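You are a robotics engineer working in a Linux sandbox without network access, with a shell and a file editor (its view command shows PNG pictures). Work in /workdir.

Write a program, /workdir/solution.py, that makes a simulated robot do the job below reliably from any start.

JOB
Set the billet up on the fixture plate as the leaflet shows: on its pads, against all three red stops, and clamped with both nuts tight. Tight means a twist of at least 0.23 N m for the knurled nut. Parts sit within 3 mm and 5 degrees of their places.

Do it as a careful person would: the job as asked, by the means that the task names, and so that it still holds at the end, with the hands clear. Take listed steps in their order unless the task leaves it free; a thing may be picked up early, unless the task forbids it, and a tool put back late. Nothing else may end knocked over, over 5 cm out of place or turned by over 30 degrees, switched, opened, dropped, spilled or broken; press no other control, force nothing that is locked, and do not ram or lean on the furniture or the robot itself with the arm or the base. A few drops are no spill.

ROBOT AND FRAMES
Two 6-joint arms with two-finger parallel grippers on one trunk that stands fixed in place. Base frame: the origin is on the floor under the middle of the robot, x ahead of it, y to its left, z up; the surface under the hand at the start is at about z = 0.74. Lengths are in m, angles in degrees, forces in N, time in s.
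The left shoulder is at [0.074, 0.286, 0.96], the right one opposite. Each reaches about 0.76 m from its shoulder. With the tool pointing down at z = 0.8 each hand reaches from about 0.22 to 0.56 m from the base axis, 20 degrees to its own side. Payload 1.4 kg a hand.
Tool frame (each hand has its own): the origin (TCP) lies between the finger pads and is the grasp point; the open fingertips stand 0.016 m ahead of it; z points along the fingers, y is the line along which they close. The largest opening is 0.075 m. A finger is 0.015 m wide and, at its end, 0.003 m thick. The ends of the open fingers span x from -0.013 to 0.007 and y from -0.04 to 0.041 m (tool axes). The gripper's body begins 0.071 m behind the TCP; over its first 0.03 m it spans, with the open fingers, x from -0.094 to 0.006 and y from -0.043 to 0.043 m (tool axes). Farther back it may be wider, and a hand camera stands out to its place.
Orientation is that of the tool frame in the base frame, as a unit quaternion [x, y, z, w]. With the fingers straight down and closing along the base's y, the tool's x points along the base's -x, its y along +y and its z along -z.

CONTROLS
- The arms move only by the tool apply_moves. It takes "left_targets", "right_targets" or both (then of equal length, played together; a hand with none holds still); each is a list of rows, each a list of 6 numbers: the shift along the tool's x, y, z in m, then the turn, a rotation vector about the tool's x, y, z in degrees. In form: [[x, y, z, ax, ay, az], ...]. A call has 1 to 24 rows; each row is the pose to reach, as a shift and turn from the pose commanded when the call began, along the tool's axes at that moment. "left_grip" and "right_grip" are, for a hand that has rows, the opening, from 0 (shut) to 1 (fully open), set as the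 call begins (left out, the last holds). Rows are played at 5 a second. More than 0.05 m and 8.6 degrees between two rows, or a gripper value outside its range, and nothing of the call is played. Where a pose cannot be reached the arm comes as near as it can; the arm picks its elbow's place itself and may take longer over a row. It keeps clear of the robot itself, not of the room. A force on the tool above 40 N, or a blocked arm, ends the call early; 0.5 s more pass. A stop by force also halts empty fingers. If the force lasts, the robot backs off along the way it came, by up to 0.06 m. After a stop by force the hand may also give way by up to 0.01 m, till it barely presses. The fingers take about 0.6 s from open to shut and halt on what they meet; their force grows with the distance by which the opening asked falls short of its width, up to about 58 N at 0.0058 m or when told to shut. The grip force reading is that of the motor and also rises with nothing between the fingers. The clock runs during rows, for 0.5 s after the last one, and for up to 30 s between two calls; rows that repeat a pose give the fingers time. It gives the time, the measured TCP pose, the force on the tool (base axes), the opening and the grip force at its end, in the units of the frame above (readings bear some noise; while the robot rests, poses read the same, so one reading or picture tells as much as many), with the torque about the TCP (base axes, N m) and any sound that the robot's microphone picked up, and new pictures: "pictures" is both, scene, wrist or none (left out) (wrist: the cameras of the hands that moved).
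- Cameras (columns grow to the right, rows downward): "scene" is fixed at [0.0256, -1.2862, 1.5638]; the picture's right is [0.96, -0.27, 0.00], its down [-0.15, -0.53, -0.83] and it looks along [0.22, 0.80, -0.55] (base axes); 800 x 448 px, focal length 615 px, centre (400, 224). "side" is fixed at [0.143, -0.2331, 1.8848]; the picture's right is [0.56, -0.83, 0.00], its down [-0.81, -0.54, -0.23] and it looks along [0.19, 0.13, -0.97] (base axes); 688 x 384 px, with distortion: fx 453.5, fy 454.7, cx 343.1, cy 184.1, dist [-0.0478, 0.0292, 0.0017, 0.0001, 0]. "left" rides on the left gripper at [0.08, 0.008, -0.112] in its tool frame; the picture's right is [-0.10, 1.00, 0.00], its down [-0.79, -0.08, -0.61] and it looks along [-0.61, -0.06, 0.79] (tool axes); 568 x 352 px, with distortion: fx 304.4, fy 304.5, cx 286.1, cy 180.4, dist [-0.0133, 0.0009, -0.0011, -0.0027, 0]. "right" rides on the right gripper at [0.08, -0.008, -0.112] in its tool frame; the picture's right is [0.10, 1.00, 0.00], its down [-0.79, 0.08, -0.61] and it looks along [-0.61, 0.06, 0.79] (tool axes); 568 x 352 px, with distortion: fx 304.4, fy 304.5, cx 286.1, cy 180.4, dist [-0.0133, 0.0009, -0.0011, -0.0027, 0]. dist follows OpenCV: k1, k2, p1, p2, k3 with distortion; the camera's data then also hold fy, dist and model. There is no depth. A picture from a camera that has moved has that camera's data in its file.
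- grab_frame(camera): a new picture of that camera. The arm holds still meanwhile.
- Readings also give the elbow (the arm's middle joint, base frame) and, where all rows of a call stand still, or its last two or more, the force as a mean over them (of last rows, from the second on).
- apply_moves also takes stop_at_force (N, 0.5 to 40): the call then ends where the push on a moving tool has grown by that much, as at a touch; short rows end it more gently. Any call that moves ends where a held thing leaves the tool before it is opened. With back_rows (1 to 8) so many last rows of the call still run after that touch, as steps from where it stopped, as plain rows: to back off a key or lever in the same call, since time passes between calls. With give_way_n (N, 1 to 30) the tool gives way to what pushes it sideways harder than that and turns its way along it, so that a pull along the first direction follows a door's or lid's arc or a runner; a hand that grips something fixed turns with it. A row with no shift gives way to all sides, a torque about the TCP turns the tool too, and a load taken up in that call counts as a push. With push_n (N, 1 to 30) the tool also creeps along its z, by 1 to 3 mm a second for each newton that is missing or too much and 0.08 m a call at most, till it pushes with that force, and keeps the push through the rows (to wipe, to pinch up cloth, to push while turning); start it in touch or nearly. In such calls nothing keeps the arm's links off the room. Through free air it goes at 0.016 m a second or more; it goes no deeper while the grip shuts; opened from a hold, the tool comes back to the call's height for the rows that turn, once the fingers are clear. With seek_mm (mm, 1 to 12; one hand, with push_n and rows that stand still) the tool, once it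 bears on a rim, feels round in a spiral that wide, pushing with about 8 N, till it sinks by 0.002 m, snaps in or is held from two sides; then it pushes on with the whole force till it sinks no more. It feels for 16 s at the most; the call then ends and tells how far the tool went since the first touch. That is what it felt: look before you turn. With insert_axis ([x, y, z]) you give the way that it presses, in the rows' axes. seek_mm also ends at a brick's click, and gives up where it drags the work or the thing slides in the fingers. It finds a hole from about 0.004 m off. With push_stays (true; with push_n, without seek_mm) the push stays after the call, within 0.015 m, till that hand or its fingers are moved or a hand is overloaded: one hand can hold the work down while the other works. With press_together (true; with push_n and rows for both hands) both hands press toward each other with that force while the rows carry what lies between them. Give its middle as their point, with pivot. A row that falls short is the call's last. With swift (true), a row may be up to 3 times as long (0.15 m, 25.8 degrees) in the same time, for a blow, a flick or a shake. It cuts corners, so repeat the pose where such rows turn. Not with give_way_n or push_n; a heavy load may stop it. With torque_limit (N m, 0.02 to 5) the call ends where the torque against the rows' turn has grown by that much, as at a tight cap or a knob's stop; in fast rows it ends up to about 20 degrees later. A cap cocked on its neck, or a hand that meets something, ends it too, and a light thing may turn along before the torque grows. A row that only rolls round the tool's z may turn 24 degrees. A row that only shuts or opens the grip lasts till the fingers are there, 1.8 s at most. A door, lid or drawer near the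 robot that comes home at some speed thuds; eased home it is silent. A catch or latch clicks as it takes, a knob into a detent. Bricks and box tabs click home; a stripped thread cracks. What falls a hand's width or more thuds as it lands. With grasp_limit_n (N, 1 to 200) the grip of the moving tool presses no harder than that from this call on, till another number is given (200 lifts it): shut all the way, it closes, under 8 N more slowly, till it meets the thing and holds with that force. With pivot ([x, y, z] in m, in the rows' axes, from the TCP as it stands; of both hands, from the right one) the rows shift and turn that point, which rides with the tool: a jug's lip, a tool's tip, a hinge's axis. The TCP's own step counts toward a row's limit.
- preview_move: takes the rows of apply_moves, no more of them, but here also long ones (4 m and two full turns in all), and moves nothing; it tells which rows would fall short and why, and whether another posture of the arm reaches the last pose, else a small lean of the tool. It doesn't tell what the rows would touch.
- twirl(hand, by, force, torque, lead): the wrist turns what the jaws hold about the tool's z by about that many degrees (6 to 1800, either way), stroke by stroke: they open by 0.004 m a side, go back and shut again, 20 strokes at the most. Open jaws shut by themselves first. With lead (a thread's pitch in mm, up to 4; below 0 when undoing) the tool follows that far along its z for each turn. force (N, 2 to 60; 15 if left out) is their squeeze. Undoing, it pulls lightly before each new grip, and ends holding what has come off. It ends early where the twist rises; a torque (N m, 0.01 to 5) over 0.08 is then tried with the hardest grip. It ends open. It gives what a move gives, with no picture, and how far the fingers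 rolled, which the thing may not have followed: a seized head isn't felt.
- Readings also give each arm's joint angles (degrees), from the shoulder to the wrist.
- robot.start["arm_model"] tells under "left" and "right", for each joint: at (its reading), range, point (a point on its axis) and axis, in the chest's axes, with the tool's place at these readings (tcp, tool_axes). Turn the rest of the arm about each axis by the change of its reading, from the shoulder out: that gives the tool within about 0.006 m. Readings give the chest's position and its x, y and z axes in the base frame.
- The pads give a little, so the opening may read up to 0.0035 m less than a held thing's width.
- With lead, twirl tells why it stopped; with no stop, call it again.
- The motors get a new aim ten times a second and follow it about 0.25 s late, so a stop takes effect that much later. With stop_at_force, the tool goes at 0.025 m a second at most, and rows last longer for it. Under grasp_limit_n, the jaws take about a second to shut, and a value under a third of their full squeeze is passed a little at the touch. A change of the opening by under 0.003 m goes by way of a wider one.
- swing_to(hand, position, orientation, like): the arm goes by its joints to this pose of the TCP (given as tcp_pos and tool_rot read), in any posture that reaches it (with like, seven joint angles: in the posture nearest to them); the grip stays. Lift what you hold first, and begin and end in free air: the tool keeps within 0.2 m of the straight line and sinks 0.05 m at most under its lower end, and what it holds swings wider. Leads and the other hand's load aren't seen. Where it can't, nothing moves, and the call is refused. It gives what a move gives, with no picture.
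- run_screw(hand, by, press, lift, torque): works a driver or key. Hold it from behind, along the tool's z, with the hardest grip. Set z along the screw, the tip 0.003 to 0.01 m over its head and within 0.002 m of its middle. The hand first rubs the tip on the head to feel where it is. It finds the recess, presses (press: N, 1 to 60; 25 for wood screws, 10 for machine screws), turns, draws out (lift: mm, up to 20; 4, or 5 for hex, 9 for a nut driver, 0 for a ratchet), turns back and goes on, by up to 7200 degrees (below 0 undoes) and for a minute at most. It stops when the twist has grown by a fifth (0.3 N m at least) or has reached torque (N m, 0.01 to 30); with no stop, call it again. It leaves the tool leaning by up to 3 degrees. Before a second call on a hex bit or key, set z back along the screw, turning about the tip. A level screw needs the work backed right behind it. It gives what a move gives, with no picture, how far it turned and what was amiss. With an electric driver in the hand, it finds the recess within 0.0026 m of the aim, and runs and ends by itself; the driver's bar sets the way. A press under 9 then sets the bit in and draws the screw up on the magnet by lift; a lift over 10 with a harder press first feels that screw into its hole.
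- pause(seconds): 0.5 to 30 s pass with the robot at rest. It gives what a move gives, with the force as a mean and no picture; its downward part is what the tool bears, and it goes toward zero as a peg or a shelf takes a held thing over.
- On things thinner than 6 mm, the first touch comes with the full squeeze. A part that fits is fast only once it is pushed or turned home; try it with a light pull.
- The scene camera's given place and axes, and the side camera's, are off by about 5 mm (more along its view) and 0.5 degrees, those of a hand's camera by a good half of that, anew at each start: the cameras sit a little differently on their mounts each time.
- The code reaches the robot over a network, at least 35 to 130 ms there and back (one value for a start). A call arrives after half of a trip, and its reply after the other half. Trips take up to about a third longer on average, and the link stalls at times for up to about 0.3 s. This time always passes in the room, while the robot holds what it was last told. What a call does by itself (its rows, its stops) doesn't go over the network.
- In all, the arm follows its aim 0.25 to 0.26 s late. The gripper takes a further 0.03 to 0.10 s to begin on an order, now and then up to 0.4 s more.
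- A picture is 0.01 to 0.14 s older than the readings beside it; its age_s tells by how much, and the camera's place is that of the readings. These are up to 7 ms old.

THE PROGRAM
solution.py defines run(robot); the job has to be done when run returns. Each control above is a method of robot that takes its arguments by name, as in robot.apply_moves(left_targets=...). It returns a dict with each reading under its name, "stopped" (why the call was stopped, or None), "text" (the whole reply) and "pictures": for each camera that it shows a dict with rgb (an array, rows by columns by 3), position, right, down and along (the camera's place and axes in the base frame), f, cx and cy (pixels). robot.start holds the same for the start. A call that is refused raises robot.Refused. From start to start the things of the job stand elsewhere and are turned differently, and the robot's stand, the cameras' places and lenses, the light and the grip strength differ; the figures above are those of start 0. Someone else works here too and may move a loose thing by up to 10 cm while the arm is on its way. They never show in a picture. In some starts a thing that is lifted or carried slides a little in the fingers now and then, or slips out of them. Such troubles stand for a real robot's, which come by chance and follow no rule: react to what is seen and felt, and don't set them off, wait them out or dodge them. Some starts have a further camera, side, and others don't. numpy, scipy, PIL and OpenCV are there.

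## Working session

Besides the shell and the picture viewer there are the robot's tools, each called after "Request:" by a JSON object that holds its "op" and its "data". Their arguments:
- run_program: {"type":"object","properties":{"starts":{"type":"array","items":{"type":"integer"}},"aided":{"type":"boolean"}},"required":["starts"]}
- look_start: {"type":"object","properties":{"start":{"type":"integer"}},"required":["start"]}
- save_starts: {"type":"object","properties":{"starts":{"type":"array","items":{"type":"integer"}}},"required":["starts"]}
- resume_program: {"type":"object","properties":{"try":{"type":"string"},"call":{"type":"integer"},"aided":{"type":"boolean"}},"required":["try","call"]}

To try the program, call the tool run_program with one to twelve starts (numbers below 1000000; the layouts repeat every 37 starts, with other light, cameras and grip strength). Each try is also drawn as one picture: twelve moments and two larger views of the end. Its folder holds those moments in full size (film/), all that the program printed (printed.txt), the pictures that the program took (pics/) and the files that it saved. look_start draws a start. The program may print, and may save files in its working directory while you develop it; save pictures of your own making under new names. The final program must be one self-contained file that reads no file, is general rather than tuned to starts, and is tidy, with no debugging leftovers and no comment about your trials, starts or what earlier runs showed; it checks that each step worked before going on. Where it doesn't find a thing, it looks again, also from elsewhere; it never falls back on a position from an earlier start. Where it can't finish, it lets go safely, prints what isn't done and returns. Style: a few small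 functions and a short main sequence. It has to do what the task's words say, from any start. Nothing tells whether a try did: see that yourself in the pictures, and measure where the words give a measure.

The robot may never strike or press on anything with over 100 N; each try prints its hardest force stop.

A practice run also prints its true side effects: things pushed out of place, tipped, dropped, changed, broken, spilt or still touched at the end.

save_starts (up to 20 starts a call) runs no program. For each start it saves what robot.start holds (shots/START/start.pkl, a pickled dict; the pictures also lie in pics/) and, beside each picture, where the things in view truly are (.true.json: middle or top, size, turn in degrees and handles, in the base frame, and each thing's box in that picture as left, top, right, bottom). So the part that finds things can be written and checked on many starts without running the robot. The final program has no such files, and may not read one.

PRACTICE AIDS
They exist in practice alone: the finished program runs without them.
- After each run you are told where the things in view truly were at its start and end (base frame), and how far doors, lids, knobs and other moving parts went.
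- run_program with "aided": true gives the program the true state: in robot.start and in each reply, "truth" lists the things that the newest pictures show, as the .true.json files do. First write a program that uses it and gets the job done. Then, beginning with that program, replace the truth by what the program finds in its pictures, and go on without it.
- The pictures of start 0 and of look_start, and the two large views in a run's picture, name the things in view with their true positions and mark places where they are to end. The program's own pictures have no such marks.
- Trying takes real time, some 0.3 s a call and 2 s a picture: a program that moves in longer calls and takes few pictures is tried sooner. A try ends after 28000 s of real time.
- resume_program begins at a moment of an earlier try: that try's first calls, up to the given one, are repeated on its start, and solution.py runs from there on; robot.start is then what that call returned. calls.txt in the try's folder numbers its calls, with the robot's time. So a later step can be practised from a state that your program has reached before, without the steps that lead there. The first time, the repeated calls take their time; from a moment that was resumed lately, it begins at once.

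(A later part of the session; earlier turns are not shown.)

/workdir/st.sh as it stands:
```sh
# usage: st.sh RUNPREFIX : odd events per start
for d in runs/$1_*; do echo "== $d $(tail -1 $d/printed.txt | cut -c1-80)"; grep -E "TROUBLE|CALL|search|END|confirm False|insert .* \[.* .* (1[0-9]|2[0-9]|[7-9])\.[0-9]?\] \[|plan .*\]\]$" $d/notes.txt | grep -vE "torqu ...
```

Request:
{"op": "run_program", "data": {"starts": [11,6,21,22,24,25,29,30,32], "aided": true}}

```text
start 11: the program ran to its end; ended at 1849 s after 830 calls; force stops 0; side effects: none; picture: runs/031_start11/film.png
truly, at the start (base frame, m): rest pad middle [0.35, 0.314, 0.753], turned 166.0 degrees; rest pad middle [0.429, 0.293, 0.761], turned -78.0 degrees; rest pad middle [0.289, 0.249, 0.753], turned 113.0 degrees; stop pin middle [0.603, 0.148, 0.762], turned -24.0 degrees; stop pin middle [0.319, 0.125, 0.762], turned -99.0 degrees; stop pin middle [0.436, 0.193, 0.762], turned 163.0 degrees; heel pillar middle [0.303, 0.084, 0.769], turned -137.0 degrees; heel pillar middle [0.645, 0.107, 0.769], turned 101.0 degrees; flat billet middle [0.607, -0.031, 0.755], turned 35.0 degrees; strap clamp middle [0.308, -0.321, 0.746], turned -75.0 degrees; clamp washer middle [0.584, -0.234, 0.76], turned -108.0 degrees; strap clamp middle [0.479, -0.375, 0.746], turned 56.0 degrees; clamp washer middle [0.566, -0.287, 0.76], turned -108.0 degrees; knurled nut middle [0.507, -0.152, 0.75], turned 82.0 degrees; knurled nut middle [0.434, -0.209, 0.75], turned 47.0 degrees; locator rack middle [0.478, 0.303, 0.75], turned -78.0 degrees
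truly, at the end (base frame, m): rest pad middle [0.4, 0.04, 0.764], turned 76.0 degrees; rest pad middle [0.44, 0.04, 0.764], turned -109.0 degrees; rest pad middle [0.42, -0.04, 0.764], turned 38.0 degrees; stop pin middle [0.46, -0.04, 0.774], turned -55.0 degrees; stop pin middle [0.42, 0.061, 0.774], turned -64.0 degrees; stop pin middle [0.461, 0.02, 0.774], turned 162.0 degrees; heel pillar middle [0.42, -0.12, 0.779], turned 118.0 degrees; heel pillar middle [0.42, 0.12, 0.779], turned 56.0 degrees; flat billet middle [0.425, 0.001, 0.793], turned 89.0 degrees; strap clamp middle [0.42, -0.087, 0.814], turned -89.0 degrees; clamp washer middle [0.42, 0.08, 0.822], turned -65.0 degrees; strap clamp middle [0.421, 0.087, 0.814], turned 90.0 degrees; clamp washer middle [0.419, -0.08, 0.822], turned -78.0 degrees; knurled nut middle [0.42, -0.08, 0.835], turned 145.0 degrees; knurled nut middle [0.42, 0.08, 0.835], turned 16.0 degrees; locator rack middle [0.478, 0.303, 0.75], turned -78.0 degrees
done
830 1522 141

start 6: the program ran to its end; ended at 607 s after 256 calls; force stops 0; side effects: none; picture: runs/031_start6/film.png
truly, at the start (base frame, m): rest pad middle [0.461, 0.247, 0.753], turned -91.0 degrees; rest pad middle [0.186, 0.227, 0.753], turned -68.0 degrees; rest pad middle [0.184, 0.112, 0.753], turned -124.0 degrees; stop pin middle [0.51, 0.333, 0.762], turned 90.0 degrees; stop pin middle [0.446, 0.183, 0.762], turned 37.0 degrees; stop pin middle [0.351, 0.111, 0.762], turned 119.0 degrees; heel pillar middle [0.526, 0.181, 0.769], turned -12.0 degrees; heel pillar middle [0.207, 0.344, 0.769], turned 154.0 degrees; flat billet middle [0.475, 0.105, 0.755], turned -13.0 degrees; strap clamp middle [0.222, -0.176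, 0.746], turned -80.0 degrees; clamp washer middle [0.459, -0.325, 0.76], turned -70.0 degrees; strap clamp middle [0.261, -0.296, 0.746], turned 101.0 degrees; clamp washer middle [0.478, -0.377, 0.76], turned -70.0 degrees; knurled nut middle [0.45, -0.074, 0.75], turned -146.0 degrees; knurled nut middle [0.355, -0.409, 0.75], turned 15.0 degrees; locator rack middle [0.34, 0.24, 0.75], turned -90.0 degrees
truly, at the end (base frame, m): rest pad middle [0.34, -0.01, 0.765], turned -136.0 degrees; rest pad middle [0.298, 0.009, 0.772], turned -178.0 degrees; rest pad middle [0.32, -0.09, 0.765], turned -93.0 degrees; stop pin middle [0.51, 0.333, 0.762], turned 90.0 degrees; stop pin middle [0.446, 0.183, 0.762], turned 37.0 degrees; stop pin middle [0.351, 0.111, 0.762], turned 119.0 degrees; heel pillar middle [0.526, 0.181, 0.769], turned -12.0 degrees; heel pillar middle [0.207, 0.344, 0.769], turned 154.0 degrees; flat billet middle [0.475, 0.105, 0.755], turned -13.0 degrees; strap clamp middle [0.222, -0.176, 0.746], turned -80.0 degrees; clamp washer middle [0.459, -0.325, 0.76], turned -70.0 degrees; strap clamp middle [0.261, -0.296, 0.746], turned 101.0 degrees; clamp washer middle [0.478, -0.377, 0.76], turned -70.0 degrees; knurled nut middle [0.45, -0.074, 0.75], turned -146.0 degrees; knurled nut middle [0.355, -0.409, 0.75], turned 15.0 degrees; locator rack middle [0.34, 0.24, 0.75], turned -90.0 degrees
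a pad is not in its place
256 844 170

start 21: the program ran to its end; ended at 2066 s after 942 calls; force stops 0; side effects: none; picture: runs/031_start21/film.png
truly, at the start (base frame, m): rest pad middle [0.295, 0.311, 0.753], turned -41.0 degrees; rest pad middle [0.34, 0.24, 0.761], turned -90.0 degrees; rest pad middle [0.489, 0.026, 0.753], turned 81.0 degrees; stop pin middle [0.265, 0.139, 0.762], turned -77.0 degrees; stop pin middle [0.512, 0.277, 0.762], turned 65.0 degrees; stop pin middle [0.304, 0.183, 0.762], turned -109.0 degrees; heel pillar middle [0.475, 0.344, 0.769], turned 4.0 degrees; heel pillar middle [0.57, 0.077, 0.769], turned 73.0 degrees; flat billet middle [0.539, -0.147, 0.755], turned -136.0 degrees; strap clamp middle [0.331, -0.465, 0.746], turned 21.0 degrees; clamp washer middle [0.394, -0.312, 0.76], turned -91.0 degrees; strap clamp middle [0.274, -0.378, 0.746], turned -173.0 degrees; clamp washer middle [0.393, -0.368, 0.76], turned -91.0 degrees; knurled nut middle [0.469, -0.278, 0.75], turned 11.0 degrees; knurled nut middle [0.498, -0.388, 0.75], turned 16.0 degrees; washer stand middle [0.393, -0.34, 0.751], turned -91.0 degrees
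truly, at the end (base frame, m): rest pad middle [0.39, -0.01, 0.764], turned -71.0 degrees; rest pad middle [0.35, -0.01, 0.764], turned -151.0 degrees; rest pad middle [0.37, -0.09, 0.764], turned -53.0 degrees; stop pin middle [0.411, -0.09, 0.774], turned -92.0 degrees; stop pin middle [0.411, -0.03, 0.774], turned 63.0 degrees; stop pin middle [0.37, 0.011, 0.774], turned -136.0 degrees; heel pillar middle [0.37, 0.07, 0.78], turned -84.0 degrees; heel pillar middle [0.37, -0.17, 0.779], turned 80.0 degrees; flat billet middle [0.375, -0.049, 0.793], turned -91.0 degrees; strap clamp middle [0.371, 0.033, 0.814], turned 90.0 degrees; clamp washer middle [0.37, -0.13, 0.822], turned -62.0 degrees; strap clamp middle [0.369, -0.137, 0.814], turned -90.0 degrees; clamp washer middle [0.37, 0.03, 0.822], turned -45.0 degrees; knurled nut middle [0.37, -0.13, 0.835], turned 40.0 degrees; knurled nut middle [0.37, 0.03, 0.835], turned 123.0 degrees; washer stand middle [0.391, -0.34, 0.751], turned -92.0 degrees
done
942 1765 223

start 22: the program ran to its end; ended at 1927 s after 873 calls; force stops 0; side effects: none; picture: runs/031_start22/film.png
truly, at the start (base frame, m): rest pad middle [0.302, 0.237, 0.753], turned 52.0 degrees; rest pad middle [0.326, 0.177, 0.753], turned 91.0 degrees; rest pad middle [0.333, 0.127, 0.753], turned 157.0 degrees; stop pin middle [0.285, 0.01, 0.762], turned 180.0 degrees; stop pin middle [0.306, -0.117, 0.762], turned 38.0 degrees; stop pin middle [0.583, 0.08, 0.762], turned -123.0 degrees; heel pillar middle [0.3, 0.066, 0.769], turned -116.0 degrees; heel pillar middle [0.66, 0.241, 0.769], turned 53.0 degrees; flat billet middle [0.601, -0.002, 0.755], turned -37.0 degrees; strap clamp middle [0.343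, -0.259, 0.746], turned -104.0 degrees; clamp washer middle [0.573, -0.264, 0.76], turned -55.0 degrees; strap clamp middle [0.37, -0.413, 0.746], turned -41.0 degrees; clamp washer middle [0.604, -0.31, 0.76], turned -55.0 degrees; knurled nut middle [0.489, -0.295, 0.75], turned 34.0 degrees; knurled nut middle [0.548, -0.373, 0.75], turned 100.0 degrees; locator rack middle [0.44, 0.24, 0.75], turned -90.0 degrees
truly, at the end (base frame, m): rest pad middle [0.4, -0.01, 0.764], turned 46.0 degrees; stop pin middle [0.42, 0.01, 0.774], turned -150.0 degrees; stop pin middle [0.46, -0.09, 0.774], turned 38.0 degrees; stop pin middle [0.461, -0.03, 0.774], turned -106.0 degrees; heel pillar middle [0.42, -0.17, 0.779], turned 140.0 degrees; heel pillar middle [0.42, 0.07, 0.779], turned -6.0 degrees; flat billet middle [0.425, -0.05, 0.793], turned -91.0 degrees; strap clamp middle [0.419, -0.133, 0.814], turned -91.0 degrees; clamp washer middle [0.42, -0.13, 0.822], turned -24.0 degrees; strap clamp middle [0.421, 0.036, 0.814], turned 90.0 degrees; clamp washer middle [0.42, 0.03, 0.822], turned -9.0 degrees; knurled nut middle [0.42, -0.13, 0.835], turned 70.0 degrees; knurled nut middle [0.42, 0.03, 0.835], turned 137.0 degrees; locator rack middle [0.44, 0.24, 0.75], turned -90.0 degrees; washer stand middle [0.585, -0.286, 0.751], turned -56.0 degrees
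done
873 1592 148

start 24: the program ran to its end; ended at 1936 s after 897 calls; force stops 0; side effects: none; picture: runs/031_start24/film.png
truly, at the start (base frame, m): rest pad middle [0.417, 0.427, 0.753], turned -65.0 degrees; rest pad middle [0.287, 0.329, 0.753], turned -105.0 degrees; rest pad middle [0.295, 0.249, 0.753], turned 8.0 degrees; stop pin middle [0.296, 0.101, 0.762], turned -24.0 degrees; stop pin middle [0.529, 0.411, 0.762], turned -93.0 degrees; stop pin middle [0.606, 0.257, 0.762], turned 175.0 degrees; heel pillar middle [0.647, 0.154, 0.769], turned -147.0 degrees; heel pillar middle [0.31, -0.053, 0.769], turned -144.0 degrees; flat billet middle [0.6, 0.062, 0.755], turned -22.0 degrees; strap clamp middle [0.305, -0.165, 0.746], turned -117.0 degrees; clamp washer middle [0.603, -0.302, 0.76], turned -125.0 degrees; strap clamp middle [0.412, -0.275, 0.746], turned 117.0 degrees; clamp washer middle [0.571, -0.347, 0.76], turned -125.0 degrees; knurled nut middle [0.424, -0.185, 0.75], turned 78.0 degrees; knurled nut middle [0.484, -0.319, 0.75], turned -121.0 degrees; locator rack middle [0.44, 0.29, 0.75], turned -90.0 degrees
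truly, at the end (base frame, m): rest pad middle [0.44, 0.04, 0.764], turned -110.0 degrees; rest pad middle [0.4, 0.04, 0.764], turned 149.0 degrees; stop pin middle [0.42, 0.061, 0.774], turned 8.0 degrees; stop pin middle [0.461, 0.02, 0.774], turned -135.0 degrees; stop pin middle [0.461, -0.04, 0.774], turned 130.0 degrees; heel pillar middle [0.42, 0.12, 0.779], turned 165.0 degrees; heel pillar middle [0.42, -0.12, 0.779], turned 126.0 degrees; flat billet middle [0.425, 0.001, 0.793], turned -91.0 degrees; strap clamp middle [0.421, 0.085, 0.814], turned 89.0 degrees; clamp washer middle [0.42, 0.08, 0.822], turned -82.0 degrees; strap clamp middle [0.42, -0.087, 0.814], turned -90.0 degrees; clamp washer middle [0.419, -0.08, 0.822], turned -96.0 degrees; knurled nut middle [0.42, -0.08, 0.835], turned 175.0 degrees; knurled nut middle [0.42, 0.08, 0.835], turned -132.0 degrees; locator rack middle [0.44, 0.29, 0.75], turned -90.0 degrees; washer stand middle [0.587, -0.324, 0.751], turned -126.0 degrees
done
897 1578 158

start 25: the program ran to its end; ended at 2031 s after 926 calls; force stops 0; side effects: none; picture: runs/031_start25/film.png
truly, at the start (base frame, m): rest pad middle [0.337, 0.256, 0.753], turned 11.0 degrees; rest pad middle [0.314, 0.401, 0.753], turned 79.0 degrees; rest pad middle [0.399, 0.242, 0.761], turned -95.0 degrees; stop pin middle [0.301, 0.117, 0.762], turned 177.0 degrees; stop pin middle [0.472, 0.435, 0.762], turned 43.0 degrees; stop pin middle [0.537, 0.428, 0.762], turned 125.0 degrees; heel pillar middle [0.385, 0.162, 0.769], turned -58.0 degrees; heel pillar middle [0.613, 0.32, 0.769], turned -108.0 degrees; flat billet middle [0.565, 0.027, 0.755], turned 157.0 degrees; strap clamp middle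 [0.337, -0.362, 0.746], turned 172.0 degrees; clamp washer middle [0.568, -0.276, 0.76], turned -89.0 degrees; strap clamp middle [0.351, -0.262, 0.746], turned 108.0 degrees; clamp washer middle [0.569, -0.332, 0.76], turned -89.0 degrees; knurled nut middle [0.511, -0.117, 0.75], turned -59.0 degrees; knurled nut middle [0.454, -0.285, 0.75], turned 35.0 degrees; locator rack middle [0.453, 0.287, 0.75], turned -95.0 degrees
truly, at the end (base frame, m): rest pad middle [0.44, 0.04, 0.764], turned -4.0 degrees; rest pad middle [0.4, 0.04, 0.764], turned -41.0 degrees; rest pad middle [0.42, -0.04, 0.764], turned -170.0 degrees; stop pin middle [0.42, 0.061, 0.774], turned -28.0 degrees; stop pin middle [0.461, 0.02, 0.774], turned 81.0 degrees; heel pillar middle [0.42, 0.12, 0.779], turned 17.0 degrees; heel pillar middle [0.42, -0.12, 0.779], turned -142.0 degrees; flat billet middle [0.425, 0.001, 0.793], turned 89.0 degrees; strap clamp middle [0.419, -0.085, 0.814], turned -91.0 degrees; clamp washer middle [0.42, -0.08, 0.822], turned -60.0 degrees; strap clamp middle [0.421, 0.084, 0.814], turned 90.0 degrees; clamp washer middle [0.421, 0.08, 0.822], turned -46.0 degrees; knurled nut middle [0.42, -0.08, 0.835], turned -27.0 degrees; knurled nut middle [0.42, 0.08, 0.835], turned 47.0 degrees; locator rack middle [0.453, 0.287, 0.75], turned -95.0 degrees; washer stand middle [0.566, -0.303, 0.751], turned -89.0 degrees
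done
926 1697 184

start 29: the program ran to its end; ended at 2009 s after 878 calls; force stops 0; side effects: none; picture: runs/031_start29/film.png
truly, at the start (base frame, m): rest pad middle [0.376, 0.379, 0.753], turned -13.0 degrees; rest pad middle [0.345, 0.308, 0.753], turned 63.0 degrees; rest pad middle [0.491, 0.137, 0.753], turned 161.0 degrees; stop pin middle [0.497, 0.4, 0.762], turned -56.0 degrees; stop pin middle [0.395, 0.331, 0.762], turned -110.0 degrees; stop pin middle [0.358, 0.107, 0.762], turned -49.0 degrees; heel pillar middle [0.627, 0.152, 0.769], turned -173.0 degrees; heel pillar middle [0.645, 0.213, 0.769], turned -155.0 degrees; flat billet middle [0.605, -0.128, 0.755], turned -179.0 degrees; strap clamp middle [0.363, -0.296, 0.746], turned 144.0 degrees; clamp washer middle [0.653, -0.242, 0.76], turned -83.0 degrees; strap clamp middle [0.466, -0.41, 0.746], turned -3.0 degrees; clamp washer middle [0.66, -0.298, 0.76], turned -83.0 degrees; knurled nut middle [0.454, -0.264, 0.75], turned -45.0 degrees; knurled nut middle [0.614, -0.425, 0.75], turned 59.0 degrees; locator rack middle [0.49, 0.24, 0.75], turned -90.0 degrees
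truly, at the end (base frame, m): rest pad middle [0.47, -0.09, 0.764], turned -166.0 degrees; rest pad middle [0.49, -0.01, 0.764], turned 17.0 degrees; rest pad middle [0.45, -0.01, 0.764], turned 131.0 degrees; stop pin middle [0.511, -0.03, 0.774], turned -100.0 degrees; stop pin middle [0.47, 0.011, 0.774], turned 134.0 degrees; stop pin middle [0.511, -0.09, 0.774], turned -81.0 degrees; heel pillar middle [0.47, -0.17, 0.78], turned 124.0 degrees; heel pillar middle [0.47, 0.07, 0.78], turned 160.0 degrees; flat billet middle [0.475, -0.049, 0.793], turned -91.0 degrees; strap clamp middle [0.47, -0.136, 0.814], turned -90.0 degrees; clamp washer middle [0.471, -0.131, 0.822], turned -68.0 degrees; strap clamp middle [0.47, 0.036, 0.814], turned 90.0 degrees; clamp washer middle [0.47, 0.03, 0.822], turned -38.0 degrees; knurled nut middle [0.47, -0.13, 0.835], turned 13.0 degrees; knurled nut middle [0.47, 0.03, 0.835], turned 123.0 degrees; locator rack middle [0.49, 0.24, 0.75], turned -90.0 degrees
done
878 1664 182

start 30: the program ran to its end; ended at 1942 s after 911 calls; force stops 0; side effects: none; picture: runs/031_start30/film.png
truly, at the start (base frame, m): rest pad middle [0.239, 0.314, 0.753], turned -160.0 degrees; rest pad middle [0.235, 0.23, 0.753], turned -156.0 degrees; rest pad middle [0.248, 0.084, 0.753], turned -21.0 degrees; stop pin middle [0.647, 0.195, 0.762], turned -130.0 degrees; stop pin middle [0.253, 0.362, 0.762], turned 161.0 degrees; stop pin middle [0.564, 0.225, 0.762], turned 175.0 degrees; heel pillar middle [0.642, 0.275, 0.769], turned -17.0 degrees; heel pillar middle [0.53, 0.173, 0.769], turned 153.0 degrees; flat billet middle [0.533, 0.098, 0.755], turned -8.0 degrees; strap clamp middle [0.237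, -0.181, 0.746], turned 97.0 degrees; clamp washer middle [0.487, -0.234, 0.76], turned -82.0 degrees; strap clamp middle [0.446, -0.173, 0.746], turned 9.0 degrees; clamp washer middle [0.495, -0.289, 0.76], turned -82.0 degrees; knurled nut middle [0.317, -0.215, 0.75], turned -176.0 degrees; knurled nut middle [0.313, -0.323, 0.75], turned 120.0 degrees; locator rack middle [0.39, 0.29, 0.75], turned -90.0 degrees
truly, at the end (base frame, m): rest pad middle [0.35, 0.04, 0.764], turned 112.0 degrees; rest pad middle [0.37, -0.04, 0.764], turned 133.0 degrees; rest pad middle [0.39, 0.04, 0.764], turned -20.0 degrees; stop pin middle [0.411, 0.02, 0.774], turned -157.0 degrees; stop pin middle [0.37, 0.061, 0.774], turned 84.0 degrees; stop pin middle [0.41, -0.04, 0.774], turned 146.0 degrees; heel pillar middle [0.37, 0.12, 0.78], turned -91.0 degrees; heel pillar middle [0.37, -0.12, 0.779], turned 94.0 degrees; flat billet middle [0.375, 0.001, 0.793], turned -90.0 degrees; strap clamp middle [0.37, -0.087, 0.814], turned -89.0 degrees; clamp washer middle [0.369, -0.08, 0.822], turned -66.0 degrees; strap clamp middle [0.371, 0.083, 0.814], turned 91.0 degrees; clamp washer middle [0.37, 0.079, 0.822], turned -34.0 degrees; knurled nut middle [0.37, -0.08, 0.835], turned -155.0 degrees; knurled nut middle [0.37, 0.08, 0.835], turned -179.0 degrees; locator rack middle [0.39, 0.29, 0.75], turned -90.0 degrees
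done
911 1610 170

start 32: the program ran to its end; ended at 1751 s after 795 calls; force stops 0; side effects: none; picture: runs/031_start32/film.png
truly, at the start (base frame, m): rest pad middle [0.291, 0.233, 0.753], turned -111.0 degrees; rest pad middle [0.301, 0.08, 0.753], turned 46.0 degrees; rest pad middle [0.346, 0.014, 0.753], turned 127.0 degrees; stop pin middle [0.509, 0.199, 0.762], turned -4.0 degrees; stop pin middle [0.509, -0.025, 0.762], turned 166.0 degrees; stop pin middle [0.262, 0.162, 0.762], turned -54.0 degrees; heel pillar middle [0.245, 0.1, 0.769], turned 3.0 degrees; heel pillar middle [0.241, -0.067, 0.769], turned -173.0 degrees; flat billet middle [0.523, -0.128, 0.755], turned -102.0 degrees; strap clamp middle [0.268, -0.498, 0.746], turned 94.0 degrees; clamp washer middle [0.504, -0.38, 0.76], turned -59.0 degrees; strap clamp middle [0.359, -0.382, 0.746], turned -9.0 degrees; clamp washer middle [0.533, -0.428, 0.76], turned -59.0 degrees; knurled nut middle [0.516, -0.224, 0.75], turned -156.0 degrees; knurled nut middle [0.371, -0.45, 0.75], turned 65.0 degrees; locator rack middle [0.39, 0.14, 0.75], turned -90.0 degrees
truly, at the end (base frame, m): rest pad middle [0.35, -0.11, 0.764], turned -157.0 degrees; rest pad middle [0.37, -0.19, 0.764], turned 106.0 degrees; rest pad middle [0.39, -0.11, 0.764], turned 22.0 degrees; stop pin middle [0.411, -0.13, 0.774], turned -35.0 degrees; stop pin middle [0.41, -0.19, 0.774], turned 151.0 degrees; stop pin middle [0.37, -0.089, 0.774], turned -26.0 degrees; heel pillar middle [0.37, -0.03, 0.779], turned 3.0 degrees; heel pillar middle [0.37, -0.27, 0.779], turned 81.0 degrees; flat billet middle [0.375, -0.149, 0.793], turned -91.0 degrees; strap clamp middle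 [0.37, -0.237, 0.814], turned -90.0 degrees; clamp washer middle [0.371, -0.07, 0.822], turned -15.0 degrees; strap clamp middle [0.37, -0.066, 0.814], turned 90.0 degrees; clamp washer middle [0.369, -0.23, 0.822], turned -29.0 degrees; knurled nut middle [0.37, -0.07, 0.835], turned -139.0 degrees; knurled nut middle [0.37, -0.23, 0.835], turned 111.0 degrees; washer stand middle [0.517, -0.404, 0.751], turned -60.0 degrees
done
795 1494 142
```

```bash
cd /workdir && bash st.sh 031; cat tmp/feas.txt | tail -50; cat tmp/feas.err | tail; ps aux | grep python | head
```

```text
== runs/031_start11 830 1522 141
== runs/031_start21 942 1765 223
170 TROUBLE the pad is no longer where it was
182 search 3 [(1.02, array([ 0.518, -0.053,  0.748]), 0.0)]
182 plan pad right (-95, 0, 0) 1.3 12.8 [[0.25, 0.02, 0.75], [-0.0, -1.0, 0.0]]
424 insert 0 0 [0.1 0.3] [ 2.3 -2.6  7.2] [-4.  4.  3.]
440 TROUBLE the heel pillar is no longer where it was
452 search 3 [(0.76, array([ 0.401, -0.278,  0.75 ]), 0.0)]
465 search 7 [(0.84, array([ 0.402, -0.277,  0.75 ]), 0.0)]
465 plan heel pillar right (-90, 0, 0) 0.7 11.1 [[0.25, 0.04, 0.75], [-0.0, -1.0, 0.0]]
== runs/031_start22 873 1592 148
235 insert 0 0 [ 1.  -0.6] [ 2.   0.3 10.6] [1. 0. 4.]
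397 TROUBLE the strap is no longer where it was
408 search 3 [(1.64, array([ 0.406, -0.294,  0.746]), 1.0), (1.32, array([ 0.384, -0.409,  0.746]), 1.0)]
522 insert 0 0 [-1.  -1.3] [-2.2 -1.7 13.9] [-0.  0.  8.]
529 insert 0 0 [-0.3 -0.2] [ 0.7  1.6 15.1] [1. 1. 6.]
537 insert 1 0 [-0.3  0.6] [ 1.3  1.7 14.8] [0. 2. 7.]
== runs/031_start24 897 1578 158
303 CALL stopped in row 6 (left hand): the held thing left the tool; the commanded pose is now the measured one
305 TROUBLE the billet was not picked up
317 search 3 [(1.46, array([0.582, 0.067, 0.755]), 1.0)]
458 plan strap right (15, 0, -3) 0.6 5.6 [[0.29, 0.18, 0.74], [0.0, 0.0, 1.0]]
== runs/031_start25 926 1697 184
235 insert 0 0 [0.5 0.3] [-0.8 -0.5  8.7] [3. 1. 7.]
364 CALL stopped in row 15 (left hand): the held thing left the tool; the commanded pose is now the measured one
366 TROUBLE the left arm was stopped on its way: stopped in row 15 (left hand): the held thing left the tool; the commanded pose is now the measured o
378 search 3 [(1.1, array([ 0.523, -0.02 ,  0.75 ]), 0.0)]
378 plan heel pillar right (110, 0, 0) 2.9 14.5 [[0.27, -0.24, 0.75], [0.5, -0.87, 0.0]]
517 insert 0 0 [-0.1 -0.1] [-0.8 -0.2 12.3] [1. 0. 8.]
== runs/031_start29 878 1664 182
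160 TROUBLE the pad is no longer where it was
168 search 3 [(0.9, array([0.452, 0.328, 0.748]), 0.0)]
168 plan pad left (-55, 0, 0) 14.6 27.2 [[0.35, -0.12, 0.75], [-0.5, 0.87, 0.0]]
210 insert 0 0 [-0.  -0.5] [ 1.9 -1.1 10.5] [-7.  0. 10.]
218 insert 0 0 [ 0.2 -0.7] [ 1.3 -1.6  9.5] [-8.  1. 11.]
224 insert 1 0 [ 0.3 -0.6] [12.5  2.8 11.2] [-2. -1.  5.]
372 plan heel pillar left (30, 0, 0) 1.6 8.5 [[0.46, 0.07, 0.75], [0.0, 0.0, 1.0]]
== runs/031_start30 911 1610 170
190 search all [(0.63, array([0.227, 0.258, 0.748]), 0.0), (0.61, array([0.229, 0.317, 0.754]), 1.0)]
190 plan pad left (-95, 0, 0) 3.8 14.7 [[0.24, -0.02, 0.75], [0.0, 1.0, 0.0]]
== runs/031_start32 795 1494 142
119 insert 0 0 [0.3 0.6] [ 1.  -0.2 11.3] [-1.  1.  5.]
== runs/031_start6 256 844 170
161 confirm False [ 5.2  0.7 -0.7  0.   0.   0. ]
188 TROUBLE the pad is no longer where it was
198 search 3 [(1.24, array([0.183, 0.112, 0.754]), 1.0), (0.98, array([0.298, 0.01 , 0.773]), 0.0)]
228 TROUBLE the pad could not be gripped
236 search 3 [(0.84, array([0.297, 0.01 , 0.773]), 0.0)]
236 TROUBLE the pad could not be gripped
246 search 3 [(0.96, array([0.298, 0.011, 0.773]), 0.0)]
246 TROUBLE the pad could not be gripped
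256 search 3 [(0.93, array([0.298, 0.011, 0.773]), 0.0)]
256 TROUBLE the pad could not be gripped
256 END Traceback (most recent call last):
2 [ 0.47 -0.05] 18 
    ORIG billet 6 [ 0.6  -0.15] 
    moved billet (16, [0.68, -0.19], 111) 
    moved billet (20, [0.65, -0.11], 111)
3 [ 0.37 -0.1 ] 18
4 [0.37 0.  ] 18
5 [ 0.42 -0.05] 18
6 [ 0.32 -0.05] 18 
    ORIG strap 99 [ 0.22 -0.18]
7 [ 0.32 -0.15] 18
8 [ 0.42 -0.05] 18
9 [ 0.42 -0.05] 18
10 [0.42 0.  ] 18
11 [0.42 0.  ] 18
12 [0.42 0.  ] 18
13 [0.37 0.  ] 18
14 [ 0.37 -0.15] 18
15 [ 0.37 -0.1 ] 18
16 [ 0.37 -0.1 ] 18
17 [ 0.42 -0.1 ] 18
18 [0.37 0.  ] 18
19 [ 0.37 -0.1 ] 18
20 [ 0.42 -0.05] 18
21 [ 0.37 -0.05] 18
22 [ 0.42 -0.05] 18
23 [ 0.52 -0.1 ] 18 
    ORIG billet 14 [ 0.65 -0.08] 
    moved billet (99, [0.69, -0.12], -53) 
    moved billet (99, [0.71, -0.1], -53) 
    ORIG heel pillar 12 [0.76 0.09]
24 [0.42 0.  ] 18
25 [0.42 0.  ] 18
26 [ 0.42 -0.1 ] 18 
    ORIG pad 9 [0.4  0.06] 
    moved billet (15, [0.67, -0.16], -67)
27 [ 0.47 -0.1 ] 18 
    moved stop (99, [0.76, -0.14], 55) 
    moved billet (18, [0.68, -0.14], -59) 
    moved billet (99, [0.67, -0.08], -59)
28 [ 0.52 -0.05] 17 
    ORIG billet 14 [ 0.67 -0.03] 
    moved billet (99, [0.69, 0.02], 78) 
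    moved billet (99, [0.71, 0.01], 78)
29 [ 0.47 -0.05] 18
30 [0.37 0.  ] 18
31 [ 0.52 -0.05] 18 
    moved billet (99, [0.7, -0.02], -10)
32 [ 0.37 -0.15] 18
33 [0.42 0.  ] 18
34 [0.37 0.  ] 18
agent    30571  0.0  0.0   4320  2688 ?        S    02:26   0:00 grep python
```

```bash
cd /workdir; wc -l src/*.py; ls runs | tail -20
```

```text
  100 src/a_geom.py
  121 src/b_view.py
  209 src/c_arm.py
   67 src/d_shapes.py
   93 src/e_fit.py
   55 src/f_parts.py
  126 src/g_find.py
  202 src/h_plan.py
  114 src/i_bench.py
  136 src/j_move.py
  285 src/k_do.py
   37 src/x_basic.py
   41 src/x_dev.py
   63 src/x_exp.py
 1649 total
028_start23
029_start23
030_start11
030_start12
030_start15
030_start16
030_start18
030_start19
030_start28
030_start6
030_start7
031_start11
031_start21
031_start22
031_start24
031_start25
031_start29
031_start30
031_start32
031_start6
```

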